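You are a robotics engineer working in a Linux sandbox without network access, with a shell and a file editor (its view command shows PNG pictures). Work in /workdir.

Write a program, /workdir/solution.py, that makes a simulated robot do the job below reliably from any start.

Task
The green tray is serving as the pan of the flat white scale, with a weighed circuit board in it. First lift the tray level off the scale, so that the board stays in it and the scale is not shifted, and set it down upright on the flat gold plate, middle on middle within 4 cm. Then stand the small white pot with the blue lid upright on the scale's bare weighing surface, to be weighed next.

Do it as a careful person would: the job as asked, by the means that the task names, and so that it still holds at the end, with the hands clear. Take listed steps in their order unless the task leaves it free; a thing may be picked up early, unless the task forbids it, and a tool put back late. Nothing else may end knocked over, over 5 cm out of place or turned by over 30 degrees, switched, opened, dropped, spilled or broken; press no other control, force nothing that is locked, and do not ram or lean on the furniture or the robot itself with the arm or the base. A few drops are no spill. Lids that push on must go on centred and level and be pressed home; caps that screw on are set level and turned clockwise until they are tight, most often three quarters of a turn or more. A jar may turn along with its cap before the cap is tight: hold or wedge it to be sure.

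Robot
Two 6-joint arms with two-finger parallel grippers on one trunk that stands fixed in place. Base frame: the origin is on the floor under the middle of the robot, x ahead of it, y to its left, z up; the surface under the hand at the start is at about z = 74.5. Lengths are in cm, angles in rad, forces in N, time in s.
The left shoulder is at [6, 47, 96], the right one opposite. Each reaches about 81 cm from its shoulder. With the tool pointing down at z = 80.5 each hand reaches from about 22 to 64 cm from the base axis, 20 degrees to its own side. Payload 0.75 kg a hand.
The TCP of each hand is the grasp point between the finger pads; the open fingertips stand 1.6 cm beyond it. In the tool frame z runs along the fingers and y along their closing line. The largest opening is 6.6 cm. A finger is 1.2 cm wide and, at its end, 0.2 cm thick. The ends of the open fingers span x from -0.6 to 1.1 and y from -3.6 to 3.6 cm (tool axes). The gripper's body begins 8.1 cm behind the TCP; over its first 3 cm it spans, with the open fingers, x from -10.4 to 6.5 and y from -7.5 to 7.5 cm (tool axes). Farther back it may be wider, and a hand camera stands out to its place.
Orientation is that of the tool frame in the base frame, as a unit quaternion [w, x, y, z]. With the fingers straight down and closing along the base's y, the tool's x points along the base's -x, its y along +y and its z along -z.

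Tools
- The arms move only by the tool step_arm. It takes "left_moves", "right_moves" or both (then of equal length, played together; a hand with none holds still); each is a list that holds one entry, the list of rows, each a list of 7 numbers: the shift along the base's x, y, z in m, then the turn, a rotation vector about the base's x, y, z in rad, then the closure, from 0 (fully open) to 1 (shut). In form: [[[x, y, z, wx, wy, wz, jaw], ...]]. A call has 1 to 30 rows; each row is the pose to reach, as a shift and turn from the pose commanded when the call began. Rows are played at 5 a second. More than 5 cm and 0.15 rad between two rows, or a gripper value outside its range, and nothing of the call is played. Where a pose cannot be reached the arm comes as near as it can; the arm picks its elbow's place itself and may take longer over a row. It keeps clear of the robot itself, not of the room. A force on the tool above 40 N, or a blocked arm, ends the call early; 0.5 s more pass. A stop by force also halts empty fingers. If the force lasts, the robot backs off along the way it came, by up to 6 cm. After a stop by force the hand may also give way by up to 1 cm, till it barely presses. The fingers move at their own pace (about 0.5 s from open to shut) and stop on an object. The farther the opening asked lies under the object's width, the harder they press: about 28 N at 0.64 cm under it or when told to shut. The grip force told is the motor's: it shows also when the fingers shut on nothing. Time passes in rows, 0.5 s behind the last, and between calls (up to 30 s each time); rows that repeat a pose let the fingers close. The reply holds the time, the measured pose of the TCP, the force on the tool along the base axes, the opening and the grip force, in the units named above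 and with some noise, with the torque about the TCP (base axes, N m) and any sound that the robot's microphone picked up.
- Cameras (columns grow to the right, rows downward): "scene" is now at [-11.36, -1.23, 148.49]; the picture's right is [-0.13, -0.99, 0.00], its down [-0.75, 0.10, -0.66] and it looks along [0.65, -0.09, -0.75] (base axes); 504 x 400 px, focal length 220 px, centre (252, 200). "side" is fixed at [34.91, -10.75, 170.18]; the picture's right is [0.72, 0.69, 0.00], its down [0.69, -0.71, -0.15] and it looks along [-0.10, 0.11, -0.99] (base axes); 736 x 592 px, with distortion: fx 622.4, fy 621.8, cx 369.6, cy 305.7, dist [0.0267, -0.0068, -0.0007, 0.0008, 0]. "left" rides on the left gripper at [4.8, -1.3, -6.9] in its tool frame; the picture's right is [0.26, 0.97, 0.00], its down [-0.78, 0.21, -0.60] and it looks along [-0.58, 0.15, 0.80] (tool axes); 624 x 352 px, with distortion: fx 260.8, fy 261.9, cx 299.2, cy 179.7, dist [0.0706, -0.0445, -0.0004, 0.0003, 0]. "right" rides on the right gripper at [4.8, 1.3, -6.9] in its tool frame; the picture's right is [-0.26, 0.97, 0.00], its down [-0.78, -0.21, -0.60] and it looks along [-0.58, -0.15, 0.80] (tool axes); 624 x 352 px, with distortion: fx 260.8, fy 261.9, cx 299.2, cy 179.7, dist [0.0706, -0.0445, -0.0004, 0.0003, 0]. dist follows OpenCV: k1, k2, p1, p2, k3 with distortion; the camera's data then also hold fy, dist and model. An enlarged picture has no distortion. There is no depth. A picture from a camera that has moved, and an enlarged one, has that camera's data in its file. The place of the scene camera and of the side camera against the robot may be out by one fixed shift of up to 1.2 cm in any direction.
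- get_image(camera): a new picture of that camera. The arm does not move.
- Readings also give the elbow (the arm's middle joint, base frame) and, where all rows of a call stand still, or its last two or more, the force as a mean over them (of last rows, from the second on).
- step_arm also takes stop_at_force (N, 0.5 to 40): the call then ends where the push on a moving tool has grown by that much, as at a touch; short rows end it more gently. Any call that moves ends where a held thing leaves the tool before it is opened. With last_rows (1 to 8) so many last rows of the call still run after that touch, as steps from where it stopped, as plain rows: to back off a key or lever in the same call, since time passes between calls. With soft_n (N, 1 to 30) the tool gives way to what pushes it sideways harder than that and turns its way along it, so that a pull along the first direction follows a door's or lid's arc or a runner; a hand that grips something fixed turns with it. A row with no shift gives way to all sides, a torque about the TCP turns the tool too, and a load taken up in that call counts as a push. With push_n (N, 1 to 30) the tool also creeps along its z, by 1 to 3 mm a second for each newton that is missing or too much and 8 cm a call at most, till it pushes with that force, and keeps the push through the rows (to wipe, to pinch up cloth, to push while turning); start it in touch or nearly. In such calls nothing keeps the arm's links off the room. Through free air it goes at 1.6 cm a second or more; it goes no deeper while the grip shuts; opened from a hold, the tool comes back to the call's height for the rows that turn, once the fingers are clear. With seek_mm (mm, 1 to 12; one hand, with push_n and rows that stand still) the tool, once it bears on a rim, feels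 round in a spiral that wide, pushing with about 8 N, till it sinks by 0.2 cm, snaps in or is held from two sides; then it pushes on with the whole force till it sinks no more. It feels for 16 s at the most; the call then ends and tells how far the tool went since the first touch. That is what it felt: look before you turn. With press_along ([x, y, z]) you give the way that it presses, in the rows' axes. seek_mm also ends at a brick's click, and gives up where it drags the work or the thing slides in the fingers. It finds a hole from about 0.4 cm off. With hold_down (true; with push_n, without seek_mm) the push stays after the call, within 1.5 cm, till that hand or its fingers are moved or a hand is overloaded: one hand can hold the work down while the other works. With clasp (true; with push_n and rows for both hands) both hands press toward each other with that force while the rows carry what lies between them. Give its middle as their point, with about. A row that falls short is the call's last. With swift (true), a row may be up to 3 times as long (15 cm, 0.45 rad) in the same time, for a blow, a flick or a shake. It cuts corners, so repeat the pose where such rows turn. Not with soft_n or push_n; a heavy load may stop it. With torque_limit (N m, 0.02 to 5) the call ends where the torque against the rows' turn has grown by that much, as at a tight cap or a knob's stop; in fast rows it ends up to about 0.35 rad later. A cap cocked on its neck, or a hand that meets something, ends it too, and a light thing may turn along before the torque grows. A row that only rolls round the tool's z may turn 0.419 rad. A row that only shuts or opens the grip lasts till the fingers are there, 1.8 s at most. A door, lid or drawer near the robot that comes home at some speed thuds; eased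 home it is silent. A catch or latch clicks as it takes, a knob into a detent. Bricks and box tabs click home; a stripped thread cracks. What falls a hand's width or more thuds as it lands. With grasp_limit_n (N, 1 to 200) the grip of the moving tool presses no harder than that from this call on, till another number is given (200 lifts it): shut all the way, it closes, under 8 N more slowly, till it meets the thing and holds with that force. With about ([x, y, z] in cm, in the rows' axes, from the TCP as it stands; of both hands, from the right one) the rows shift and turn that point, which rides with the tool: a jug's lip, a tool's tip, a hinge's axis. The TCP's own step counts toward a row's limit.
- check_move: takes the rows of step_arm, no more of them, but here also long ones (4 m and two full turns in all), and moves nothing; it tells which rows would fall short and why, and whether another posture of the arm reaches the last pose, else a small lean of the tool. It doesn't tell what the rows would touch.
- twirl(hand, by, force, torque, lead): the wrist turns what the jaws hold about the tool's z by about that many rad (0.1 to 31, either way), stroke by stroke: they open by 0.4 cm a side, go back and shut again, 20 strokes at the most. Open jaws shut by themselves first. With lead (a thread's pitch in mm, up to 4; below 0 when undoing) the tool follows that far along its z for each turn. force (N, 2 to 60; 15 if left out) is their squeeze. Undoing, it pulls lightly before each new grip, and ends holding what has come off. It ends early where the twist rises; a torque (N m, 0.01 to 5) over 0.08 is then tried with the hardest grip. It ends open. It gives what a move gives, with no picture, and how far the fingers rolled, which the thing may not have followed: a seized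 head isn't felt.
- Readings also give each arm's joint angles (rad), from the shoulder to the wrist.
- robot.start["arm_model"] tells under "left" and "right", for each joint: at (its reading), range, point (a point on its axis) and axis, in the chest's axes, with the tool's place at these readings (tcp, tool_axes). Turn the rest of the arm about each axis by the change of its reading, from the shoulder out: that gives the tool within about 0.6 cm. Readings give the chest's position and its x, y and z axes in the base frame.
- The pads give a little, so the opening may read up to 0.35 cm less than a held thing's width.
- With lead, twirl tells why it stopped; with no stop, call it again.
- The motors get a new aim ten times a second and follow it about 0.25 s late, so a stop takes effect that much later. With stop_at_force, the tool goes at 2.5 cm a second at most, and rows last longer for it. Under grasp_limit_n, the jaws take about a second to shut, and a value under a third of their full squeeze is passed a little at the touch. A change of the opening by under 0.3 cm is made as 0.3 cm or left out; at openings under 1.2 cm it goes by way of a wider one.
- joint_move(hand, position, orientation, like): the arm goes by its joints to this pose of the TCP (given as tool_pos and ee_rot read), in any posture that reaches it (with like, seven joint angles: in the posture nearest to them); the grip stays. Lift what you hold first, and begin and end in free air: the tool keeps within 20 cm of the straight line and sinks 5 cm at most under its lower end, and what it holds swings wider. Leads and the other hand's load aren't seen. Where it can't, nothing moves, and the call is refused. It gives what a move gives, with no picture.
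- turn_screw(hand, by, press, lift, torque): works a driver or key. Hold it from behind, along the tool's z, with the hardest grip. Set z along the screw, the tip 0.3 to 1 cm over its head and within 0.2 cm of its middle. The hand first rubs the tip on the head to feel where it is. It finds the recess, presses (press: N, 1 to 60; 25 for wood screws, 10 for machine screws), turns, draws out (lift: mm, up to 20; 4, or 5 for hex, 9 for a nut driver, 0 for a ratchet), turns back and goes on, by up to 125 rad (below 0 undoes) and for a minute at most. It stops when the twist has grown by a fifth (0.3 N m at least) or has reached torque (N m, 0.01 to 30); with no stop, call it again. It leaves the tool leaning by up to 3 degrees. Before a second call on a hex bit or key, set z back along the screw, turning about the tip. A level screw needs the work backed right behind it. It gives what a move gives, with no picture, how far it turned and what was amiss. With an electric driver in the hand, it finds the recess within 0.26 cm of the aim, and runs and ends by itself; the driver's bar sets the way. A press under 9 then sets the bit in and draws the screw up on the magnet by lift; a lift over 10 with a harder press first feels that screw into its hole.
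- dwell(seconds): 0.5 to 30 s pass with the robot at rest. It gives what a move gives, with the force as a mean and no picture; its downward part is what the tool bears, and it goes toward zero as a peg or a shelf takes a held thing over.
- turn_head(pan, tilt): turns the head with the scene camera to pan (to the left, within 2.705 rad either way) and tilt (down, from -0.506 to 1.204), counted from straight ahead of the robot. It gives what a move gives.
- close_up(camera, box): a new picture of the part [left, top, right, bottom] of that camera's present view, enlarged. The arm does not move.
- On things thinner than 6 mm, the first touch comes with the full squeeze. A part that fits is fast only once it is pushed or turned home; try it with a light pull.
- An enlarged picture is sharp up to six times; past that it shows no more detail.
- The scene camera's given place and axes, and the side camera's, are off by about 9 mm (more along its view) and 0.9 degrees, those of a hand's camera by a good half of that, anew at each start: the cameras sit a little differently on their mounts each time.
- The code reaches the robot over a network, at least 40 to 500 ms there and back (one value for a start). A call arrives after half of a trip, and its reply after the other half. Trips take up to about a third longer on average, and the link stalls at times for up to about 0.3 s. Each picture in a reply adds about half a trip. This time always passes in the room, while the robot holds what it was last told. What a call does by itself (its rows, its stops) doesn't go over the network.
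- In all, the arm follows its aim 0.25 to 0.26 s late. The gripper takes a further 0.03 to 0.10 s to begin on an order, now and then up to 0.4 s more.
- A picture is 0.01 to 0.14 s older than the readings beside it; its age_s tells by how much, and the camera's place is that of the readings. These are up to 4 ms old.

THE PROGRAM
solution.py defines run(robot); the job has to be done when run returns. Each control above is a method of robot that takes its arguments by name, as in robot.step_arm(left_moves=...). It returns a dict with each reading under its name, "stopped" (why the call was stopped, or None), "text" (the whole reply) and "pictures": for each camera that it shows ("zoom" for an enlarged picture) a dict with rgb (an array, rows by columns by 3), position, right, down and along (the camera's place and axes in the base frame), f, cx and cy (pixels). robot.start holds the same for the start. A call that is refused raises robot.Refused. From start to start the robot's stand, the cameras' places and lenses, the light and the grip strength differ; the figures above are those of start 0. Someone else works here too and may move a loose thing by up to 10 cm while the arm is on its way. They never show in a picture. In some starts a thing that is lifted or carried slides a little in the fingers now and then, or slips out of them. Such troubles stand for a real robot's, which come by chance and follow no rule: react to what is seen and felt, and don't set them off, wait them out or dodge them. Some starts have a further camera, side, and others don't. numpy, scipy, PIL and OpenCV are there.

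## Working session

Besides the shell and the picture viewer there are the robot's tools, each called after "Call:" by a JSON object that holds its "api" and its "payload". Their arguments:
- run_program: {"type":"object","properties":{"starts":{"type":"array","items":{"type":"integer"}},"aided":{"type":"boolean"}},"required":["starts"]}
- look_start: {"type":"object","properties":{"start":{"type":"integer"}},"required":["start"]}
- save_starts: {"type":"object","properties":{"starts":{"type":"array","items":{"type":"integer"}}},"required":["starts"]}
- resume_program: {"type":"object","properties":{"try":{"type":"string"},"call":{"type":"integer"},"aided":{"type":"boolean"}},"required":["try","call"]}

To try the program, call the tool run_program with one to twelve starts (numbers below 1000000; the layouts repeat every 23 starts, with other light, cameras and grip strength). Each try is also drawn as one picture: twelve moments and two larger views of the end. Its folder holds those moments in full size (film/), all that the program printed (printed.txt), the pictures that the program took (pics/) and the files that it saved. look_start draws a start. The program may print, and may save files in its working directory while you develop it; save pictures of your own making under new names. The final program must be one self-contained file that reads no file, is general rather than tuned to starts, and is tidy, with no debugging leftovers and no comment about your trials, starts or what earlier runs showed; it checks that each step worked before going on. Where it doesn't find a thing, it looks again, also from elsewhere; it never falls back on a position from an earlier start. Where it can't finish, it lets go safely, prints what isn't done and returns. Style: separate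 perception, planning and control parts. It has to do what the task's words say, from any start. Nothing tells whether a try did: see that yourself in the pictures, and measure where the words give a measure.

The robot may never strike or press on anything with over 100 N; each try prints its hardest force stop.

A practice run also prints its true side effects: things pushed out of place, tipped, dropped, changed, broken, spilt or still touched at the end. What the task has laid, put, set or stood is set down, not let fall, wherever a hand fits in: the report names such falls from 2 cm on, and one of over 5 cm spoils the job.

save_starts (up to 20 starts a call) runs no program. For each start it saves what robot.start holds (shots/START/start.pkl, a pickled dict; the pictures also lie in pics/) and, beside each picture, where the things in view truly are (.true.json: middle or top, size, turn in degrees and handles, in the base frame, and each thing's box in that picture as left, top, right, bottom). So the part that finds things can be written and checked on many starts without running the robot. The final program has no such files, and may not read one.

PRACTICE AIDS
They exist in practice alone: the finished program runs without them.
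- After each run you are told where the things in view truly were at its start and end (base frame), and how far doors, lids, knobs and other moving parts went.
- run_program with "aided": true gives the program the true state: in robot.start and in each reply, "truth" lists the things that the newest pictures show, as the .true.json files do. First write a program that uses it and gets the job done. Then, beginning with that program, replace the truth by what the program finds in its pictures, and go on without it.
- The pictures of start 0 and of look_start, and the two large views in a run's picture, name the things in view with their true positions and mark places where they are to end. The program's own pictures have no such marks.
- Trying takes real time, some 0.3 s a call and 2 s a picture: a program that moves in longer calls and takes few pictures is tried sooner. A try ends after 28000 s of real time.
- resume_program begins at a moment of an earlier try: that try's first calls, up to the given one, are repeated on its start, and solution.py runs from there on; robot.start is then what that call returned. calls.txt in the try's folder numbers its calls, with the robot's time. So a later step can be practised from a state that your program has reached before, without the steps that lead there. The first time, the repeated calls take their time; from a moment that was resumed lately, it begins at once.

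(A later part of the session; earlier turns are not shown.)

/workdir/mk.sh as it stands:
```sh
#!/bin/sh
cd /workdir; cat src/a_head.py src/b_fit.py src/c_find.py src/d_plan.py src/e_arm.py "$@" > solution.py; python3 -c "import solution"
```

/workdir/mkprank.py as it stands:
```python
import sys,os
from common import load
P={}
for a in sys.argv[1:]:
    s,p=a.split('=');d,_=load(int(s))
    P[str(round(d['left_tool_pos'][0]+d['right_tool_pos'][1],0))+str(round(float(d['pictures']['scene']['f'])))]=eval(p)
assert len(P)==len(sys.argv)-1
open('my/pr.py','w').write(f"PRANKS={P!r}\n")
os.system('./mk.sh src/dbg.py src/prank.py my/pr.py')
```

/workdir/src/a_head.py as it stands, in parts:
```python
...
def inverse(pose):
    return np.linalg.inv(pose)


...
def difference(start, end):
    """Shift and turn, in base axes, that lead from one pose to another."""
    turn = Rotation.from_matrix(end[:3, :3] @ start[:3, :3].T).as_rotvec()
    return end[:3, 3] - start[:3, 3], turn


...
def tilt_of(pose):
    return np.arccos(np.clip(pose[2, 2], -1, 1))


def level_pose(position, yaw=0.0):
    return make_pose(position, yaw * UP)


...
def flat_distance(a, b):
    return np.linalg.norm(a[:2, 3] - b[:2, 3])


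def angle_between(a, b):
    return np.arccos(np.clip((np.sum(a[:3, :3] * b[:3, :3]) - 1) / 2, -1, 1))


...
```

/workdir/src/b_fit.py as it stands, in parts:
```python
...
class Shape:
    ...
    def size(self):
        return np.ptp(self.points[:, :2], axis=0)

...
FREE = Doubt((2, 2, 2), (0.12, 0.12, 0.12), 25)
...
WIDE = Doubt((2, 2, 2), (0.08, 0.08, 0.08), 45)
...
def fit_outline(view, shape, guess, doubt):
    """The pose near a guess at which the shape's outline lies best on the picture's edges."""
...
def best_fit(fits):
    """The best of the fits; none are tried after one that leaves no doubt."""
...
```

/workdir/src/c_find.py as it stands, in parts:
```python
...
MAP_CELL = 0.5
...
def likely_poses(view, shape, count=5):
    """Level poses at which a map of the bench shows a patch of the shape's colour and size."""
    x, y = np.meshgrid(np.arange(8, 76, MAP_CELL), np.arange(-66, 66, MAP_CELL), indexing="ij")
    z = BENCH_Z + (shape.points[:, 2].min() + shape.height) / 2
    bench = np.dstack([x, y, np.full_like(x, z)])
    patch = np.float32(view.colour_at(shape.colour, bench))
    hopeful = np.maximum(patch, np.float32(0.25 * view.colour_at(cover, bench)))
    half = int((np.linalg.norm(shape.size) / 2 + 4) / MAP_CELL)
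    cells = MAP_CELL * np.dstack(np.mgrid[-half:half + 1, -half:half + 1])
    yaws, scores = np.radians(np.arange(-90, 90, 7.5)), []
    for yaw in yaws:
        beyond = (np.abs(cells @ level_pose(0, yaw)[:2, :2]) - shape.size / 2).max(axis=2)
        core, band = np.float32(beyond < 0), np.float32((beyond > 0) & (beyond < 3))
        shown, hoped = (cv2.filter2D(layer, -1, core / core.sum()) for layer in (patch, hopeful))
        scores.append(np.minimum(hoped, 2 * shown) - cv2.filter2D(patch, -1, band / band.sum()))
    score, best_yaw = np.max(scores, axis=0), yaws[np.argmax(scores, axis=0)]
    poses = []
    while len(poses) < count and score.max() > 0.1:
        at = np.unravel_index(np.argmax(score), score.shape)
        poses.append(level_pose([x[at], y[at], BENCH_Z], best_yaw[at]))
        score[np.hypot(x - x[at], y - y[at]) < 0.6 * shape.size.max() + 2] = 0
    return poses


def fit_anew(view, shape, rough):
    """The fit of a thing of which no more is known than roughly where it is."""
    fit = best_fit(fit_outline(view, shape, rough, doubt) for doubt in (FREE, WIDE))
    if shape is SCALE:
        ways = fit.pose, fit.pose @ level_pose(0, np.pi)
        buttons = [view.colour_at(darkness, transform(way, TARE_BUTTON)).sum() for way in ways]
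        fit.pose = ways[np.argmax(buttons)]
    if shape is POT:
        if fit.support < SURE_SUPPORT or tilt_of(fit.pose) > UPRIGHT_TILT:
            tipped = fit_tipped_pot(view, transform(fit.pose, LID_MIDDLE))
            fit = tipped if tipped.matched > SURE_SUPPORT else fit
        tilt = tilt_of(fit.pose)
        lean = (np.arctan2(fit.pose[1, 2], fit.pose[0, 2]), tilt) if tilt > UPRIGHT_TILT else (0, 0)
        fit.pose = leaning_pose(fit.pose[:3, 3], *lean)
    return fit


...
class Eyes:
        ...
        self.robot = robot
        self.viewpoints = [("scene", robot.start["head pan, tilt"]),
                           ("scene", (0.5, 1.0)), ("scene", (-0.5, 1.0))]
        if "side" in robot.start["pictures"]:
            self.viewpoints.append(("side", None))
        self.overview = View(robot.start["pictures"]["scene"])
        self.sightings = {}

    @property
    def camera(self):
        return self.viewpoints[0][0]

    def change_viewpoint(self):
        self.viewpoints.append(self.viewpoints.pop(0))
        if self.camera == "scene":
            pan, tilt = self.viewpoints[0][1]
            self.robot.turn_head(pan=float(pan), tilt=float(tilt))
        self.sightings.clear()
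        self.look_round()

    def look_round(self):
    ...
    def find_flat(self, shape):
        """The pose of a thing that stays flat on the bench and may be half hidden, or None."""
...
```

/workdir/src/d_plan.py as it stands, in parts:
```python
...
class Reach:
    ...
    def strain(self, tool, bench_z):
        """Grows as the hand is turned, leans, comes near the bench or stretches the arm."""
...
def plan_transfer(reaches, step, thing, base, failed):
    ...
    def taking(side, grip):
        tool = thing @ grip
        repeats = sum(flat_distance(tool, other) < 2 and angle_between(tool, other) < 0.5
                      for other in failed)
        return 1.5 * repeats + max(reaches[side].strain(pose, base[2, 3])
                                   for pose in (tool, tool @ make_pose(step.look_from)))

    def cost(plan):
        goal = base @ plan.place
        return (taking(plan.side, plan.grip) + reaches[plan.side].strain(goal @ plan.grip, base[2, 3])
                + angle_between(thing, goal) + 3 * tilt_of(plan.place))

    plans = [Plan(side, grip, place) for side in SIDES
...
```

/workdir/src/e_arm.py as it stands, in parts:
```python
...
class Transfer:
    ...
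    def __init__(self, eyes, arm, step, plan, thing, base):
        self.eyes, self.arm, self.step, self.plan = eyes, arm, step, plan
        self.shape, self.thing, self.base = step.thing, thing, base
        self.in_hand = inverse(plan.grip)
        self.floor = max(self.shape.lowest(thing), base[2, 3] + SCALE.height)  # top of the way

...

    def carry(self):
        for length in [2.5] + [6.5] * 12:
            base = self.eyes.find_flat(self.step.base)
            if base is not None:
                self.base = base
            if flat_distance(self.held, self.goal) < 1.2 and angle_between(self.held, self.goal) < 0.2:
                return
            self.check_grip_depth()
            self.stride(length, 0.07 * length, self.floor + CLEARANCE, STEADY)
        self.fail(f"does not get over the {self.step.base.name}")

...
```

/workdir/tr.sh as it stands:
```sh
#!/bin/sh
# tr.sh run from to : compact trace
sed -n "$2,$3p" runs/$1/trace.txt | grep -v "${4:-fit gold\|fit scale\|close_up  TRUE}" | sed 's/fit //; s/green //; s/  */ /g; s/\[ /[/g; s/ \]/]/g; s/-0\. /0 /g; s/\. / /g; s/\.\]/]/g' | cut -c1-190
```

```bash
cd /workdir && cat > my/sub.py <<'EOF'
def sub(f,a,b):
    s=open(f).read(); assert s.count(a)==1,(f,a,s.count(a)); open(f,'w').write(s.replace(a,b))
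EOF
python3 - <<'EOF'
import sys; sys.path.insert(0,'my')
from sub import sub
sub('src/c_find.py','''    half = int((np.linalg.norm(shape.size) / 2 + 4) / MAP_CELL)
''','''    size = shape.size + 0.4 * np.ptp(shape.points[:, 2])  # seen aslant, the sides show too
    half = int((np.linalg.norm(size) / 2 + 4) / MAP_CELL)
''')
sub('src/c_find.py','[:2, :2]) - shape.size / 2)','[:2, :2]) - size / 2)')
sub('src/c_find.py','0.6 * shape.size.max() + 2]','0.6 * size.max() + 3]')
sub('src/c_find.py','''    fit = best_fit(fit_outline(view, shape, rough, doubt) for doubt in (FREE, WIDE))
''','''    fits = [best_fit(fit_outline(view, shape, guess, doubt) for doubt in (FREE, WIDE))
            for guess in (rough, rough @ level_pose(0, np.pi / 2))]
    fit = max(fits, key=lambda each: each.support - tilt_of(each.pose))
''')
sub('src/e_arm.py','''        self.in_hand = inverse(plan.grip)
''','''        self.in_hand, self.goal = inverse(plan.grip), base @ plan.place
''')
sub('src/e_arm.py','''    @property
    def goal(self):
        return self.base @ self.plan.place

''','')
sub('src/e_arm.py','''    def carry(self):
        for length in [2.5] + [6.5] * 12:
            base = self.eyes.find_flat(self.step.base)
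            if base is not None:
                self.base = base
            if flat_distance(self.held, self.goal) < 1.2 and angle_between(self.held, self.goal) < 0.2:
                return
''','''    def follow_base(self):
        """Keeps the goal on the base, which someone may have moved."""
        base = self.eyes.find_flat(self.step.base)
        if base is not None:
            self.base = base
            self.goal = min((base @ place for place in self.step.places),
                            key=lambda goal: angle_between(goal, self.goal))

    def is_over_goal(self):
        shift, turn = difference(self.held, self.goal)
        return np.linalg.norm(shift[:2]) < 1.2 and np.linalg.norm(turn) < 0.2

    def carry(self):
        for length in [2.5] + [6.5] * 12:
            self.follow_base()
            if self.is_over_goal():
                return
''')
sub('src/d_plan.py','''        goal = base @ plan.place
        return (taking(plan.side, plan.grip) + reaches[plan.side].strain(goal @ plan.grip, base[2, 3])
                + angle_between(thing, goal) + 3 * tilt_of(plan.place))
''','''        goal = base @ plan.place
        setting = reaches[plan.side].strain(goal @ plan.grip, base[2, 3]) + 3 * tilt_of(plan.place)
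        return taking(plan.side, plan.grip) + angle_between(thing, goal) + setting
''')
EOF
./mk.sh; python3 my/t7.py | sed 's/array//g; s/np.float64//g' | cut -c1-160 | grep -v "pot False" | tail -40
python3 mkprank.py "1=('view',1)" "2=('view',2)" "3=('view',3)" "27=('view',3)" "28=('moved',(6,-5),(-5,-7))" "29=('moved',(-2,1),(4,-8))" "34=('drop','green tray',8)" "35=('drop','green tray',13)"
```

```text
011_start32#104 pot True [27.5 54.2] 97 []
('gold plate', 'scene', 0) 121 [0.34 0.05 0.2 ] [0.93 3.83 0.35]
('gold plate', 'side', 0) 2 [0.34 1.03 0.23] [0.39 2.82 0.26]
('green tray', 'scene', 0) 121 [0.57 0.26 0.19] [1.   4.99 0.27]
('green tray', 'side', 0) 2 [0.81 1.1  0.17] [1.   1.15 0.24]
('pot', 'scene', -1) 1 [0 0 0] [0 0 0]
('pot', 'scene', 0) 108 [1.   0.63 0.26] [1.   4.2  0.36]
('pot', 'scene', 1) 4 [0.37 1.46 0.22] [0.71 2.63 0.31]
('pot', 'scene', 2) 5 [0.4 0.7 0.3] [0.42 2.77 0.34]
('pot', 'scene', 3) 2 [0.39 0.17 0.3 ] [0.44 1.44 0.32]
('pot', 'scene', 4) 1 [0.43 2.87 0.3 ] [0.43 2.87 0.3 ]
('pot', 'side', -1) 1 [0 0 0] [0 0 0]
('pot', 'side', 0) 1 [0.54 1.72 0.31] [0.54 1.72 0.31]
('scale', 'scene', 0) 89 [0.83 0.25 0.25] [1.   2.08 0.34]
('scale', 'side', 0) 2 [0.97 1.41 0.25] [1.   1.41 0.28]
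```

Call:
{"api": "run_program", "payload": {"starts": [1,2,3,27,28,29,34,35], "aided": true}}

```text
start 1: the program ran to its end; ended at 96 s after 103 calls; force stops 0; side effects: none; picture: runs/012_start1/film.png
truly, at the start (base frame, cm): green parts tray middle [42.0, 10.0, 78.8], turned -90.0 degrees; build plate middle [37.0, -11.0, 74.8], turned -90.0 degrees; parcel desiccant pot middle [37.0, 28.0, 76.9], turned -90.0 degrees; parts scale pan top [41.8, 10.0, 76.3], turned -90.0 degrees; parts scale middle [40.0, 10.0, 75.4], turned -90.0 degrees; parts scale tare button middle [31.4, 4.5, 76.4], slid to -0.0 (shut 0.0, open 0.2); desiccant pot lid middle [37.0, 28.0, 78.9], turned -90.0 degrees; circuit board middle [42.0, 10.0, 77.4], turned -90.0 degrees; rough large casing middle [60.1, -22.1, 78.5], turned 93.0 degrees; vented lid middle [61.0, -4.5, 74.7], turned -101.0 degrees; vented lid middle [58.0, 4.5, 74.7], turned -97.0 degrees; small casing middle [59.0, 25.0, 76.8], turned -86.0 degrees; small casing middle [60.0, 15.0, 76.8], turned -99.0 degrees; prepared casing middle [59.0, 40.5, 76.8], turned 3.0 degrees
truly, at the end (base frame, cm): green parts tray middle [39.0, -11.6, 77.2], turned -90.0 degrees; build plate middle [37.0, -11.0, 74.8], turned -90.0 degrees; parcel desiccant pot middle [41.9, 9.2, 78.7], turned -86.0 degrees; parts scale pan top [41.8, 10.0, 76.3], turned -90.0 degrees; parts scale middle [40.0, 10.0, 75.4], turned -90.0 degrees; desiccant pot lid middle [41.9, 9.2, 80.7], turned -86.0 degrees; circuit board middle [38.9, -11.7, 75.8], turned -90.0 degrees; sanding block middle [57.0, -40.0, 76.0], turned -5.0 degrees; parts scale tare button middle [31.4, 4.5, 76.4], slid to -0.0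 (shut 0.0, open 0.2); rough large casing middle [60.1, -22.1, 78.5], turned 93.0 degrees; small casing middle [59.0, 25.0, 76.8], turned -86.0 degrees; prepared casing middle [59.0, 40.5, 76.8], turned 3.0 degrees; small casing middle [60.0, 15.0, 76.8], turned -99.0 degrees; wiping cloth middle [60.4, -55.5, 74.8], its own corners [[55.0, -50.5, 74.6], [54.8, -51.0, 74.8], [55.0, -51.1, 75.0], [55.3, -50.7, 75.2]], 27% lying open; prepared casing middle [58.5, 55.5, 76.8], turned -2.0 degrees
truly, parts that move: parts scale tare button slides from 0 (shut) to 2 (open) mm: -0 at the start, -0 to -0 on the way, -0 at the end
PRANK view [1]
Done: the tray is on the gold plate and the pot stands on the scale.

start 2: the program ran to its end; ended at 126 s after 145 calls; force stops 0; side effects: none; picture: runs/012_start2/film.png
truly, at the start (base frame, cm): green parts tray middle [37.0, 5.0, 78.8], turned -90.0 degrees; build plate middle [32.0, -16.0, 74.8], turned -90.0 degrees; parcel desiccant pot middle [32.0, 23.0, 76.9], turned -90.0 degrees; parts scale pan top [36.8, 5.0, 76.3], turned -90.0 degrees; parts scale middle [35.0, 5.0, 75.4], turned -90.0 degrees; parts scale tare button middle [26.4, -0.5, 76.4], slid to -0.0 (shut 0.0, open 0.2); circuit board middle [37.0, 5.0, 77.4], turned -90.0 degrees; desiccant pot lid middle [32.0, 23.0, 78.9], turned -90.0 degrees; rough large casing middle [55.2, -27.0, 78.5], turned 93.0 degrees; vented lid middle [56.0, -9.5, 74.7], turned -101.0 degrees; vented lid middle [53.0, -0.5, 74.7], turned -97.0 degrees; small casing middle [55.0, 10.0, 76.8], turned -99.0 degrees; small casing middle [54.0, 20.0, 76.8], turned -86.0 degrees; rubber stamp middle [69.5, -12.5, 78.4], turned -90.0 degrees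; prepared casing middle [54.0, 35.5, 76.8], turned 3.0 degrees; sanding block middle [52.0, -45.0, 76.0], turned -5.0 degrees
truly, at the end (base frame, cm): green parts tray middle [33.7, -16.1, 77.2], turned -89.0 degrees; build plate middle [32.0, -16.0, 74.8], turned -90.0 degrees; parcel desiccant pot middle [36.9, 4.6, 78.7], turned -88.0 degrees; parts scale pan top [36.8, 5.0, 76.3], turned -90.0 degrees; parts scale middle [35.0, 5.0, 75.4], turned -90.0 degrees; circuit board middle [33.7, -16.0, 75.8], turned -89.0 degrees; rough large casing middle [55.2, -27.0, 78.5], turned 93.0 degrees; sanding block middle [52.0, -45.0, 76.0], turned -5.0 degrees; prepared casing middle [54.0, 35.5, 76.8], turned 3.0 degrees; desiccant pot lid middle [36.9, 4.6, 80.7], turned -88.0 degrees; small casing middle [54.0, 20.0, 76.8], turned -86.0 degrees; prepared casing middle [53.5, 50.5, 76.8], turned -2.0 degrees; parts scale tare button middle [26.4, -0.5, 76.4], slid to -0.0 (shut 0.0, open 0.2); small casing middle [55.0, 10.0, 76.8], turned -99.0 degrees; vented lid middle [56.0, -9.5, 74.7], turned -101.0 degrees; wiping cloth middle [55.4, -60.4, 74.8], its own corners [[50.0, -55.5, 74.6], [49.8, -56.0, 74.8], [50.1, -56.1, 75.0], [50.3, -55.6, 75.2]], 27% lying open
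truly, parts that move: parts scale tare button slides from 0 (shut) to 2 (open) mm: -0 at the start, -0 to -0 on the way, -0 at the end
PRANK view [2]
Looking again: the green tray has slid too far in the fingers.
Done: the tray is on the gold plate and the pot stands on the scale.

start 3: the program ran to its end; ended at 86 s after 104 calls; force stops 0; side effects: none; picture: runs/012_start3/film.png
truly, at the start (base frame, cm): green parts tray middle [42.0, 5.0, 78.8], turned -90.0 degrees; build plate middle [37.0, -16.0, 74.8], turned -90.0 degrees; parcel desiccant pot middle [37.0, 23.0, 76.9], turned -90.0 degrees; parts scale pan top [41.8, 5.0, 76.3], turned -90.0 degrees; parts scale middle [40.0, 5.0, 75.4], turned -90.0 degrees; parts scale tare button middle [31.4, -0.5, 76.4], slid to -0.0 (shut 0.0, open 0.2); desiccant pot lid middle [37.0, 23.0, 78.9], turned -90.0 degrees; circuit board middle [42.0, 5.0, 77.4], turned -90.0 degrees; vented lid middle [58.0, -0.5, 74.7], turned -97.0 degrees; small casing middle [59.0, 20.0, 76.8], turned -86.0 degrees; vented lid middle [61.0, -9.5, 74.7], turned -101.0 degrees; rough large casing middle [60.2, -27.0, 78.5], turned 93.0 degrees; small casing middle [60.0, 10.0, 76.8], turned -99.0 degrees; prepared casing middle [59.0, 35.5, 76.8], turned 3.0 degrees
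truly, at the end (base frame, cm): green parts tray middle [39.0, -16.0, 77.2], turned -90.0 degrees; build plate middle [37.0, -16.0, 74.8], turned -90.0 degrees; parcel desiccant pot middle [42.2, 4.5, 78.7], turned -92.0 degrees; parts scale pan top [41.8, 5.0, 76.3], turned -90.0 degrees; parts scale middle [40.0, 5.0, 75.4], turned -90.0 degrees; circuit board middle [39.0, -15.9, 75.8], turned -90.0 degrees; rough large casing middle [60.2, -27.0, 78.5], turned 93.0 degrees; sanding block middle [57.0, -45.0, 76.0], turned -5.0 degrees; prepared casing middle [59.0, 35.5, 76.8], turned 3.0 degrees; desiccant pot lid middle [42.2, 4.5, 80.7], turned -92.0 degrees; first brass insert of the right prepared casing middle [61.0, 39.6, 76.0], slid to 0.0 (shut 0.0, open 0.5); parts scale tare button middle [31.4, -0.5, 76.4], slid to -0.0 (shut 0.0, open 0.2); prepared casing middle [58.5, 50.5, 76.8], turned -2.0 degrees; small casing middle [59.0, 20.0, 76.8], turned -86.0 degrees
truly, parts that move: parts scale tare button slides from 0 (shut) to 2 (open) mm: -0 at the start, -0 to -0 on the way, -0 at the end; first brass insert of the right prepared casing slides from 0 (shut) to 5 (open) mm: 0 at the start, 0 to 0 on the way, 0 at the end
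PRANK view [3]
Done: the tray is on the gold plate and the pot stands on the scale.

start 27: the program ran to its end; ended at 178 s after 158 calls; force stops 0; side effects: none; picture: runs/012_start27/film.png
truly, at the start (base frame, cm): green parts tray middle [42.0, 10.0, 78.8], turned -90.0 degrees; build plate middle [37.0, -11.0, 74.8], turned -90.0 degrees; parcel desiccant pot middle [37.0, 28.0, 76.9], turned -90.0 degrees; parts scale pan top [41.8, 10.0, 76.3], turned -90.0 degrees; parts scale middle [40.0, 10.0, 75.4], turned -90.0 degrees; parts scale tare button middle [31.4, 4.5, 76.4], slid to -0.0 (shut 0.0, open 0.2); desiccant pot lid middle [37.0, 28.0, 78.9], turned -90.0 degrees; circuit board middle [42.0, 10.0, 77.4], turned -90.0 degrees; prepared casing middle [59.0, 40.5, 76.8], turned 3.0 degrees; small casing middle [59.0, 25.0, 76.8], turned -86.0 degrees; prepared casing middle [58.5, 55.5, 76.8], turned -2.0 degrees; vented lid middle [58.0, 4.5, 74.7], turned -97.0 degrees; vented lid middle [61.0, -4.5, 74.7], turned -101.0 degrees; small casing middle [60.0, 15.0, 76.8], turned -99.0 degrees; rough large casing middle [60.2, -22.0, 78.5], turned 93.0 degrees; press power switch middle [75.5, 38.7, 79.0], turned to -12.0 degrees (shut -12.0, open 12.0)
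truly, at the end (base frame, cm): green parts tray middle [39.2, -11.0, 77.2], turned -90.0 degrees; build plate middle [37.0, -11.0, 74.8], turned -90.0 degrees; parcel desiccant pot middle [42.1, 10.2, 78.7], turned -108.0 degrees; parts scale pan top [41.8, 10.0, 76.3], turned -90.0 degrees; parts scale middle [40.0, 10.0, 75.4], turned -90.0 degrees; desiccant pot lid middle [42.1, 10.2, 80.7], turned -108.0 degrees; circuit board middle [39.2, -11.0, 75.8], turned -90.0 degrees; prepared casing middle [59.0, 40.5, 76.8], turned 3.0 degrees; sanding block middle [57.0, -40.0, 76.0], turned -5.0 degrees; parts scale tare button middle [31.4, 4.5, 76.4], slid to -0.0 (shut 0.0, open 0.2); small casing middle [59.0, 25.0, 76.8], turned -86.0 degrees; rough large casing middle [60.2, -22.0, 78.5], turned 93.0 degrees; small casing middle [60.0, 15.0, 76.8], turned -99.0 degrees; prepared casing middle [58.5, 55.5, 76.8], turned -2.0 degrees
truly, parts that move: parts scale tare button slides from 0 (shut) to 2 (open) mm: -0 at the start, -0 to -0 on the way, -0 at the end; press power switch turns from -12 (shut) to 12 (open) degrees: -12 at the start, -12 to -12 on the way, -12 at the end
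PRANK view [3]
Looking again: the green tray is not to be seen from the hand.
Looking again: the green tray is no longer where it was.
Looking again: the green tray is not to be seen from the hand.
Looking again: the pot is no longer where it was.
Done: the tray is on the gold plate and the pot stands on the scale.

start 28: the program ran to its end; ended at 186 s after 159 calls; force stops 0; side effects: none; picture: runs/012_start28/film.png
truly, at the start (base frame, cm): green parts tray middle [37.0, 5.0, 78.8], turned -90.0 degrees; build plate middle [32.0, -16.0, 74.8], turned -90.0 degrees; parcel desiccant pot middle [32.0, 23.0, 76.9], turned -90.0 degrees; parts scale pan top [36.8, 5.0, 76.3], turned -90.0 degrees; parts scale middle [35.0, 5.0, 75.4], turned -90.0 degrees; desiccant pot lid middle [32.0, 23.0, 78.9], turned -90.0 degrees; parts scale tare button middle [26.4, -0.5, 76.4], slid to -0.0 (shut 0.0, open 0.2); small casing middle [54.0, 20.0, 76.8], turned -86.0 degrees; circuit board middle [37.0, 5.0, 77.4], turned -90.0 degrees; prepared casing middle [54.0, 35.5, 76.8], turned 3.0 degrees; small casing middle [55.0, 10.0, 76.8], turned -99.0 degrees; vented lid middle [53.0, -0.5, 74.7], turned -97.0 degrees; vented lid middle [56.0, -9.5, 74.7], turned -101.0 degrees; rough large casing middle [55.1, -27.1, 78.5], turned 93.0 degrees; prepared casing middle [53.5, 50.5, 76.8], turned -2.0 degrees; press power switch middle [70.5, 33.7, 79.0], turned to -12.0 degrees (shut -12.0, open 12.0)
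truly, at the end (base frame, cm): green parts tray middle [33.8, -16.2, 77.2], turned -90.0 degrees; build plate middle [32.0, -16.0, 74.8], turned -90.0 degrees; parcel desiccant pot middle [37.2, 4.8, 78.7], turned -105.0 degrees; parts scale pan top [36.8, 5.0, 76.3], turned -90.0 degrees; parts scale middle [35.0, 5.0, 75.4], turned -90.0 degrees; circuit board middle [33.9, -15.9, 75.8], turned -90.0 degrees; desiccant pot lid middle [37.2, 4.8, 80.7], turned -105.0 degrees; rough large casing middle [55.1, -27.1, 78.5], turned 93.0 degrees; sanding block middle [52.0, -45.0, 76.0], turned -5.0 degrees; prepared casing middle [54.0, 35.5, 76.8], turned 3.0 degrees; small casing middle [54.0, 20.0, 76.8], turned -86.0 degrees; prepared casing middle [53.5, 50.5, 76.8], turned -2.0 degrees; parts scale tare button middle [26.4, -0.5, 76.4], slid to -0.0 (shut 0.0, open 0.2); small casing middle [55.0, 10.0, 76.8], turned -99.0 degrees
truly, parts that move: parts scale tare button slides from 0 (shut) to 2 (open) mm: -0 at the start, -0 to -0 on the way, -0 at the end; press power switch turns from -12 (shut) to 12 (open) degrees: -12 at the start, -12 to -12 on the way, -12 at the end
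PRANK moved [(6, -5), (-5, -7)]
Looking again: the green tray is no longer where it was.
Looking again: the green tray has slid too far in the fingers.
Looking again: the pot is no longer where it was.
Done: the tray is on the gold plate and the pot stands on the scale.

start 29: the program ran to its end; ended at 110 s after 122 calls; force stops 0; side effects: none; picture: runs/012_start29/film.png
truly, at the start (base frame, cm): green parts tray middle [42.0, 5.0, 78.8], turned -90.0 degrees; build plate middle [37.0, -16.0, 74.8], turned -90.0 degrees; parcel desiccant pot middle [37.0, 23.0, 76.9], turned -90.0 degrees; parts scale pan top [41.8, 5.0, 76.3], turned -90.0 degrees; parts scale middle [40.0, 5.0, 75.4], turned -90.0 degrees; desiccant pot lid middle [37.0, 23.0, 78.9], turned -90.0 degrees; parts scale tare button middle [31.4, -0.5, 76.4], slid to -0.0 (shut 0.0, open 0.2); circuit board middle [42.0, 5.0, 77.4], turned -90.0 degrees; small casing middle [59.0, 20.0, 76.8], turned -86.0 degrees; small casing middle [60.0, 10.0, 76.8], turned -99.0 degrees; vented lid middle [58.0, -0.5, 74.7], turned -97.0 degrees
truly, at the end (base frame, cm): green parts tray middle [39.1, -15.9, 77.2], turned -90.0 degrees; build plate middle [37.0, -16.0, 74.8], turned -90.0 degrees; parcel desiccant pot middle [42.4, 2.7, 78.7], turned 7.0 degrees; parts scale pan top [41.8, 5.0, 76.3], turned -90.0 degrees; parts scale middle [40.0, 5.0, 75.4], turned -90.0 degrees; circuit board middle [39.1, -15.8, 75.8], turned -90.0 degrees; sanding block middle [57.0, -45.0, 76.0], turned -5.0 degrees; desiccant pot lid middle [42.4, 2.7, 80.7], turned 7.0 degrees; rough large casing middle [60.1, -27.1, 78.5], turned 93.0 degrees; prepared casing middle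 [59.0, 35.5, 76.8], turned 3.0 degrees; small casing middle [59.0, 20.0, 76.8], turned -86.0 degrees; parts scale tare button middle [31.4, -0.5, 76.4], slid to -0.0 (shut 0.0, open 0.2); prepared casing middle [58.5, 50.5, 76.8], turned -2.0 degrees
truly, parts that move: parts scale tare button slides from 0 (shut) to 2 (open) mm: -0 at the start, -0 to -0 on the way, -0 at the end
PRANK moved [(-2, 1), (4, -8)]
Looking again: the green tray is no longer where it was.
Looking again: the pot is no longer where it was.
Done: the tray is on the gold plate and the pot stands on the scale.

start 34: the program ran to its end; ended at 119 s after 131 calls; force stops 0; side effects: none; picture: runs/012_start34/film.png
truly, at the start (base frame, cm): green parts tray middle [37.0, 5.0, 78.8], turned -90.0 degrees; build plate middle [32.0, -16.0, 74.8], turned -90.0 degrees; parcel desiccant pot middle [32.0, 23.0, 76.9], turned -90.0 degrees; parts scale pan top [36.8, 5.0, 76.3], turned -90.0 degrees; parts scale middle [35.0, 5.0, 75.4], turned -90.0 degrees; desiccant pot lid middle [32.0, 23.0, 78.9], turned -90.0 degrees; parts scale tare button middle [26.4, -0.5, 76.4], slid to -0.0 (shut 0.0, open 0.2); circuit board middle [37.0, 5.0, 77.4], turned -90.0 degrees; small casing middle [54.0, 20.0, 76.8], turned -86.0 degrees; small casing middle [55.0, 10.0, 76.8], turned -99.0 degrees; vented lid middle [53.0, -0.5, 74.7], turned -97.0 degrees; vented lid middle [56.0, -9.5, 74.7], turned -101.0 degrees; prepared casing middle [54.0, 35.5, 76.8], turned 3.0 degrees; rough large casing middle [55.2, -27.0, 78.5], turned 93.0 degrees
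truly, at the end (base frame, cm): green parts tray middle [33.7, -16.1, 77.2], turned -90.0 degrees; build plate middle [32.0, -16.0, 74.8], turned -90.0 degrees; parcel desiccant pot middle [37.1, 4.8, 78.7], turned -90.0 degrees; parts scale pan top [36.8, 5.0, 76.3], turned -90.0 degrees; parts scale middle [35.0, 5.0, 75.4], turned -90.0 degrees; circuit board middle [33.7, -16.5, 75.8], turned -90.0 degrees; rough large casing middle [55.2, -27.0, 78.5], turned 93.0 degrees; sanding block middle [52.0, -45.0, 76.0], turned -5.0 degrees; prepared casing middle [54.0, 35.5, 76.8], turned 3.0 degrees; desiccant pot lid middle [37.1, 4.8, 80.7], turned -90.0 degrees; small casing middle [54.0, 20.0, 76.8], turned -86.0 degrees; prepared casing middle [53.5, 50.5, 76.8], turned -2.0 degrees; parts scale tare button middle [26.4, -0.5, 76.4], slid to -0.0 (shut 0.0, open 0.2); small casing middle [55.0, 10.0, 76.8], turned -99.0 degrees; vented lid middle [56.0, -9.5, 74.7], turned -101.0 degrees; wiping cloth middle [55.4, -60.4, 74.8], its own corners [[50.0, -55.5, 74.6], [49.8, -56.0, 74.8], [50.1, -56.1, 75.0], [50.3, -55.6, 75.2]], 27% lying open
truly, parts that move: parts scale tare button slides from 0 (shut) to 2 (open) mm: -0 at the start, -0 to -0 on the way, -0 at the end; first brass insert of the right prepared casing slides from 0 (shut) to 5 (open) mm: 0 at the start, 0 to 0 on the way, 0 at the end
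PRANK drop ['green tray', 8]
Looking again: the green tray is not in the fingers.
Done: the tray is on the gold plate and the pot stands on the scale.

start 35: the program ran to its end; ended at 161 s after 178 calls; force stops 0; side effects: circuit board was pushed out of place; picture: runs/012_start35/film.png
truly, at the start (base frame, cm): green parts tray middle [37.0, 5.0, 78.8], turned -90.0 degrees; build plate middle [32.0, -16.0, 74.8], turned -90.0 degrees; parcel desiccant pot middle [32.0, 23.0, 76.9], turned -90.0 degrees; parts scale pan top [36.8, 5.0, 76.3], turned -90.0 degrees; parts scale middle [35.0, 5.0, 75.4], turned -90.0 degrees; desiccant pot lid middle [32.0, 23.0, 78.9], turned -90.0 degrees; rough large casing middle [55.1, -27.1, 78.5], turned 93.0 degrees; vented lid middle [56.0, -9.5, 74.7], turned -101.0 degrees; parts scale tare button middle [26.4, -0.5, 76.4], slid to -0.0 (shut 0.0, open 0.2); circuit board middle [37.0, 5.0, 77.4], turned -90.0 degrees; vented lid middle [53.0, -0.5, 74.7], turned -97.0 degrees; small casing middle [54.0, 20.0, 76.8], turned -86.0 degrees; small casing middle [55.0, 10.0, 76.8], turned -99.0 degrees; rubber stamp middle [69.5, -12.5, 78.4], turned -90.0 degrees; prepared casing middle [54.0, 35.5, 76.8], turned 3.0 degrees; sanding block middle [52.0, -45.0, 76.0], turned -5.0 degrees
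truly, at the end (base frame, cm): green parts tray middle [34.6, -15.5, 77.2], turned -90.0 degrees; build plate middle [32.0, -16.0, 74.8], turned -90.0 degrees; parcel desiccant pot middle [36.7, 4.8, 78.7], turned -94.0 degrees; parts scale pan top [36.8, 5.0, 76.3], turned -90.0 degrees; parts scale middle [35.0, 5.0, 75.4], turned -90.0 degrees; circuit board middle [34.5, -18.2, 75.8], turned -89.0 degrees; rough large casing middle [55.1, -27.1, 78.5], turned 93.0 degrees; prepared casing middle [54.0, 35.5, 76.8], turned 3.0 degrees; sanding block middle [52.0, -45.0, 76.0], turned -5.0 degrees; desiccant pot lid middle [36.7, 4.8, 80.7], turned -94.0 degrees; small casing middle [54.0, 20.0, 76.8], turned -86.0 degrees; prepared casing middle [53.5, 50.5, 76.8], turned -2.0 degrees; parts scale tare button middle [26.4, -0.5, 76.4], slid to -0.0 (shut 0.0, open 0.2); vented lid middle [56.0, -9.5, 74.7], turned -101.0 degrees; small casing middle [55.0, 10.0, 76.8], turned -99.0 degrees
truly, parts that move: parts scale tare button slides from 0 (shut) to 2 (open) mm: -0 at the start, -0 to 0.1 on the way, -0 at the end; press power switch turns from -12 (shut) to 12 (open) degrees: -12 at the start, -12 to -12 on the way, -12 at the end
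PRANK drop ['green tray', 13]
Looking again: the green tray is not in the fingers.
Looking again: the green tray has slid too far in the fingers.
Looking again: the green tray has slid too far in the fingers.
Done: the tray is on the gold plate and the pot stands on the scale.
```

```bash
cd /workdir && n=$(grep -n "not in the fingers" runs/012_start35/trace.txt | cut -d: -f1); ./tr.sh 012_start35 $((n-14)) $((n+85)) "fit gold\|fit scale\|s0\.[0-7]. h\|by \[ 0.   0.  -0.4\]" | cut -c1-175
```

```text
 20.3 r by [-0.4 -2.5 -0.5] [0 0 -0] -> [36.39, -5.61, 81.64] [8.7 0.1 -3.8] F[13 18 -6] w0.23 g33.1 TRUE tray [36.2, 2.2, 80.5] y-90 t0 z78.0
 tray zoom #13 [37.53 1.62 76.91] r[0.4 0.1 -0.1] s0.95 h0.21
 22.8 r by [-1.4 -10.4 -0.3] [0 0 -0] -> [34.88, -15.88, 82.03] [9.3 0.2 -3.8] F[12 11 -7] w0.23 g33.1 TRUE tray [34.6, -8.0, 81.1] y-89 t1 z78.4
 close_up TRUE tray [34.6, -8.0, 81.0] y-89 t1 z78.4
 tray zoom #14 [35.76 -8.51 77.35] r[1.2 0.7 0.1] s1.00 h0.19
 24.4 r by [0 0 0] [0 0 0] -> [34.89, -15.83, 82.22] [9.9 -0.1 -3.6] F[11 11 -5] w0.64 g0.1 heard:click TRUE tray [34.4, -7.7, 78.3] y-89 t7 z74.7
 25.5 r by [0 0 4] [0 0 0] -> [34.76, -15.92, 86.03] [9.8 0.3 -3.6] F[-2 -1 -9] w0.64 g0.0 
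 26.7 r by [0 0 0] [0 0 0] -> [34.8, -15.93, 86.11] [9.6 0.5 -3.4] F[-3 -2 -8] w0.0 g22.8 
 28.1 r by [0 0 0] [0 0 0] -> [34.83, -15.89, 86.2] [9.6 0.3 -3.4] F[1 1 -8] w0.0 g23.1 
 29.5 r by [0 0 0] [0 0 0] -> [34.87, -15.88, 86.25] [9.6 0.2 -3.9] F[-2 -1 -7] w3.4 g0.0 
 31.5 r by [0 -0.9 7.5] [0 0 0] -> [34.93, -16.61, 93.43] [9.5 0.5 -3.6] F[-1 0 -8] w3.4 g0.0 
Looking again: the tray is not in the fingers.
 33.7 r by [-6.4 -16.4 6.2] [-7 0 0] -> [29.23, -32.38, 100.9] [3.9 -1.3 -3.1] F[10 7 3] w6.6 g0.1 
 tray zoom #17 [35.7 -7.96 74.49] r[7.8 0.1 0.4] s0.99 h0.00
 36.6 r by [0.1 13.6 -9.3] [12 1 1] -> [28.97, -19.74, 92.12] [15.9 -0.2 -2.6] F[-3 -4 2] w6.6 g0.0 
 tray zoom #19 [35.7 -7.97 74.49] r[7.8 0.1 0.4] s0.99 h0.00
 tray hand #20 [36.08 -8.05 74.66] r[7.7 0 0.4] s1.00 h0.20
 38.9 r by [5.7 3.1 -9.5] [0 0 -0] -> [34.27, -16.6, 82.28] [15.5 0.6 -2.8] F[-9 -8 3] w3.4 g0.0 
 tray zoom #21 [35.71 -7.96 74.47] r[7.8 0 0.5] s0.99 h0.12
 tray hand #22 [35.8 -8.15 74.64] r[7.8 0 0.1] s1.00 h0.43
 41.2 r by [0.5 0.9 -4] [0 -1 -0] -> [34.97, -15.82, 78.42] [16 -0.2 -3.2] F[-9 -8 5] w3.4 g0.1 
 tray zoom #23 [35.71 -7.97 74.48] r[7.8 0 0.4] s0.99 h0.14
 42.8 r by [0 0 0] [0 0 0] -> [34.95, -15.76, 78.4] [16.1 -0.1 -3.3] F[-8 -7 4] w0.23 g33.4 grasp_limit_n=200 TRUE tray [34.4, -7.6, 78.3] y-89 t8 z74.7
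 tray zoom #24 [35.73 -7.84 74.45] r[8.1 -0.2 0.7] s1.00 h0.17
 44.7 r by [-0.1 0.2 3.4] [-3 0 -1] -> [34.66, -15.74, 80.51] [11.6 0.7 -3.7] F[-2 -4 -7] w0.23 g33.1 heard:click TRUE tray [34.2, -7.4, 78.4] y-89 t6 z74.9
 tray zoom #25 [35.48 -7.63 74.63] r[7.1 0.2 0.2] s0.98 h0.15
 46.1 r by [0 0 0] [0 0 0] -> [34.69, -15.71, 80.54] [11.7 0.7 -3.7] F[-1 -1 -6] w0.23 g32.9 TRUE tray [34.2, -7.4, 78.4] y-89 t6 z75.0
 47.1 r by [0 0 -0.4] [0 0 0] -> [34.76, -15.57, 80.57] [11.9 0.5 -3.7] F[-1 -3 -2] w0.23 g31.8 TRUE tray [34.3, -7.2, 78.4] y-89 t6 z75.0
 48.1 r by [0 0 -0.4] [0 0 0] -> [34.93, -15.42, 80.61] [12.4 -0.1 -3.4] F[-1 -2 1] w0.23 g32.8 TRUE tray [34.4, -7.1, 78.5] y-89 t6 z75.0
 49.1 r by [0 0 -0.4] [0 0 0] -> [35.04, -15.32, 80.66] [12.6 -0.5 -3.3] F[-1 -2 5] w0.23 g32.4 TRUE tray [34.6, -6.9, 78.6] y-89 t7 z74.9
 50.1 r by [0 0 -0.4] [0 0 0] -> [35.13, -15.22, 80.55] [13 -0.6 -3.2] F[-3 -3 6] w0.23 g32.4 TRUE tray [34.6, -6.8, 78.5] y-89 t7 z74.8
 51.0 r by [0 0 -0.4] [0 0 0] -> [35.2, -15.16, 80.27] [13.1 -0.8 -3.4] F[-1 -3 8] w0.23 g32.6 TRUE tray [34.7, -6.8, 78.4] y-89 t8 z74.7
 52.0 r by [0 0 -0.4] [0 0 0] -> [35.32, -15.06, 80.24] [13.4 -1 -3.7] F[-3 -3 14] w0.23 g33.4 TRUE tray [34.8, -6.6, 78.4] y-89 t8 z74.7
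 53.0 r by [0 0 0.7] [0 0 0] -> [35.31, -15.06, 80.25] [13.4 -1 -3.7] F[0 -2 4] w0.23 g32.7 
 54.4 r by [0 0 0] [0 0 0] -> [35.18, -15.11, 80.21] [13.1 -0.7 -3.7] F[0 -2 2] w3.45 g0.0 
 56.4 r by [-0.1 -1.4 7.5] [0 0 0] -> [34.59, -16.83, 86.14] [11.6 0.9 -3.7] F[-3 -1 -9] w3.45 g0.1 
Looking again: the tray has slid too far in the fingers.
 57.5 r by [0 0 4.8] [0 0 0] -> [34.61, -16.89, 91.01] [11.6 0.8 -3.7] F[-1 -1 -8] w3.45 g0.1 
 59.7 r by [-5.6 -16.3 9] [-9 -1 0] -> [29.93, -32.55, 101.47] [4 -0.8 -3.2] F[12 8 2] w6.6 g0.2 
 tray zoom #27 [36.1 -6.79 74.64] r[8.6 0.1 0.5] s0.98 h0.00
 63.9 r by [-2.6 33.4 -8] [1 -10 -0] -> [27.0, 0.26, 93.4] [4.9 -11.9 -3] F[-6 -19 -4] w6.6 g0.0 
 tray zoom #29 [36.1 -6.78 74.64] r[8.6 0.1 0.5] s0.93 h0.37
 tray hand #30 [35.86 -6.26 73.73] r[8 3 1.5] s0.84 h0.09
 tray hand #30 [35.21 -6.18 74.06] r[9.3 1 1.9] s0.87 h0.10
 66.0 r by [6.3 1.3 -8.5] [1 1 1] -> [32.82, 1.46, 84.73] [5.6 -10.6 -2.5] F[-9 -18 2] w3.4 g0.1 
 tray zoom #31 [36.11 -6.79 74.62] r[8.5 0.1 0.4] s0.95 h0.29
 68.5 r by [1.7 0 -4.4] [0 0 0] -> [34.5, 1.42, 80.32] [6.1 -10.8 -2.2] F[-7 -13 4] w3.4 g0.1 
 tray zoom #33 [36.15 -6.97 74.03] r[6.8 3.4 -0.4] s0.90 h0.32
 70.0 r by [0 0 0] [0 0 0] -> [34.53, 1.44, 80.32] [6.1 -10.8 -2.2] F[-10 -18 2] w0.23 g33.2 grasp_limit_n=200 TRUE tray [34.9, -7.0, 78.4] y-89 t8 z74.7
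 tray zoom #34 [36.2 -7.2 74.46] r[7.9 0.9 0.5] s0.90 h0.34
 71.8 r by [0 0.3 2.4] [-3 0 -0] -> [34.85, 1.61, 82.46] [2.9 -10.8 -2.3] F[-11 -22 -1] w0.23 g33.2 TRUE tray [35.2, -6.8, 78.7] y-89 t7 z75.2
 tray zoom #35 [36.4 -7.06 74.99] r[7.6 0.2 0.9] s0.97 h0.24
 73.1 r by [0 0 0] [0 0 0] -> [34.86, 1.64, 82.47] [2.9 -10.8 -2.3] F[-10 -20 -0] w0.23 g33.6 
 74.1 r by [0 0 -0.4] [0 0 0] -> [34.86, 1.68, 82.28] [2.9 -10.9 -2.3] F[-4 -9 3] w0.23 g32.7 TRUE tray [35.2, -6.8, 78.5] y-89 t7 z75.0
 75.1 r by [0 0 -0.4] [0 0 0] -> [34.88, 1.74, 82.12] [3 -10.9 -2.3] F[-5 -10 4] w0.23 g32.7 TRUE tray [35.2, -6.7, 78.5] y-89 t6 z75.0
 76.1 r by [0 0 -0.4] [0 0 0] -> [34.91, 1.89, 82.06] [3.3 -11 -2.3] F[-1 -3 6] w0.23 g32.5 TRUE tray [35.3, -6.6, 78.5] y-88 t6 z75.1
 77.1 r by [0 0 -0.4] [0 0 0] -> [34.95, 1.98, 81.97] [3.6 -11.2 -2.1] F[-4 -6 9] w0.23 g32.7 TRUE tray [35.3, -6.6, 78.6] y-89 t4 z75.4
 78.0 r by [0 0 -0.4] [0 0 0] -> [34.96, 2.09, 81.81] [3.8 -11.5 -2] F[-1 -2 12] w0.25 g33.1 TRUE tray [35.3, -6.5, 78.6] y-89 t3 z75.7
 79.0 r by [0 0 -0.4] [0 0 0] -> [34.98, 2.27, 81.6] [4 -11.7 -1.7] F[2 6 13] w0.3 g32.8 TRUE tray [35.3, -6.4, 78.8] y-89 t1 z76.2
 80.0 r by [0 0 -0.4] [0 0 0] -> [35.01, 2.32, 81.55] [4.2 -11.7 -1.7] F[-3 -2 15] w0.3 g33.5 TRUE tray [35.3, -6.4, 78.8] y-89 t0 z76.3
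 81.0 r by [0 0 0.7] [0 0 0] -> [35.02, 2.32, 81.55] [4.2 -11.7 -1.7] F[0 -1 11] w0.3 g33.4 
 82.3 r by [0 0 0] [0 0 0] -> [34.89, 2.09, 80.78] [3.4 -11.4 -2] F[-1 -2 4] w3.4 g0.1 TRUE tray [35.3, -6.8, 78.4] y-89 t8 z74.7
 84.3 r by [-1.6 -0.1 7.4] [0 0 0] -> [33.33, 1.46, 85.58] [0.6 -10.3 -2.1] F[2 2 -9] w3.4 g0.0 
Looking again: the tray has slid too far in the fingers.
 85.5 r by [0 0 5] [0 0 0] -> [33.39, 1.67, 90.64] [0.6 -10.3 -2.1] F[-2 -4 -8] w3.4 g0.1 
 89.1 r by [-4.9 -35 8.9] [3 11 -0] -> [28.71, -32.77, 102.18] [5.3 0.3 -3.2] F[10 6 2] w6.6 g0.1 
 tray zoom #37 [36.66 -6.96 74.58] r[8.5 0 0.8] s0.98 h0.00
 94.3 r by [-2.6 18.8 -10.1] [0 -12 91] -> [25.68, -14.61, 92.23] [5.5 -7 87.7] F[-8 -12 -3] w6.6 g0.0 
 tray zoom #39 [36.65 -6.96 74.58] r[8.5 0 0.8] s0.99 h0.10
 tray hand #40 [36.96 -6.87 74.44] r[6.7 -1 -1] s1.00 h0.15
 96.5 r by [1.1 7.9 -8.6] [2 -5 -2] -> [26.59, -6.76, 83.24] [3 -12.3 86.7] F[-6 -12 3] w3.4 g0.1 
 tray zoom #41 [36.63 -6.95 74.62] r[8.6 -0.1 0.9] s0.96 h0.41
 98.8 r by [1.1 1 -4.2] [0 0 -1] -> [27.59, -5.69, 79.21] [3 -12.6 85.9] F[-7 -13 4] w3.4 g0.1 
 tray zoom #43 [36.64 -6.96 74.6] r[8.5 0 0.8] s0.96 h0.39
100.4 r by [0 0 0] [0 0 0] -> [27.7, -5.62, 79.2] [3 -12.8 86.1] F[-6 -14 4] w0.23 g32.7 grasp_limit_n=200 TRUE tray [35.7, -6.8, 78.4] y-89 t8 z74.7
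 close_up TRUE tray [35.7, -6.7, 78.4] y-89 t8 z74.7
 tray zoom #44 [37.01 -6.95 74.62] r[8.6 0 0.6] s0.95 h0.39
102.1 r by [0 0.3 2.8] [-3 0 -0] -> [27.69, -5.67, 80.84] [-0.3 -8.5 85.6] F[-3 -8 -5] w0.23 g33.1 TRUE tray [35.8, -7.0, 80.1] y-90 t3 z77.0
 tray zoom #45 [36.99 -7.42 76.37] r[4.1 0.7 -0.4] s1.00 h0.42
103.3 r by [0 0.2 0.4] [-3 0 -0] -> [27.87, -5.09, 82.19] [-2.4 -7.4 85.7] F[-8 -16 0] w0.23 g33.1 TRUE tray [36.0, -6.5, 81.6] y-90 t1 z78.9
 tray zoom #46 [37.2 -7.04 77.96] r[1.8 0 -0.7] s1.00 h0.43
104.8 r by [-0.5 -2.4 -1.3] [-1 0 0] -> [27.14, -7.42, 79.9] [-3.7 -5.2 86] F[7 16 -6] w0.23 g33.2 TRUE tray [35.3, -8.8, 79.3] y-90 t1 z76.5
```

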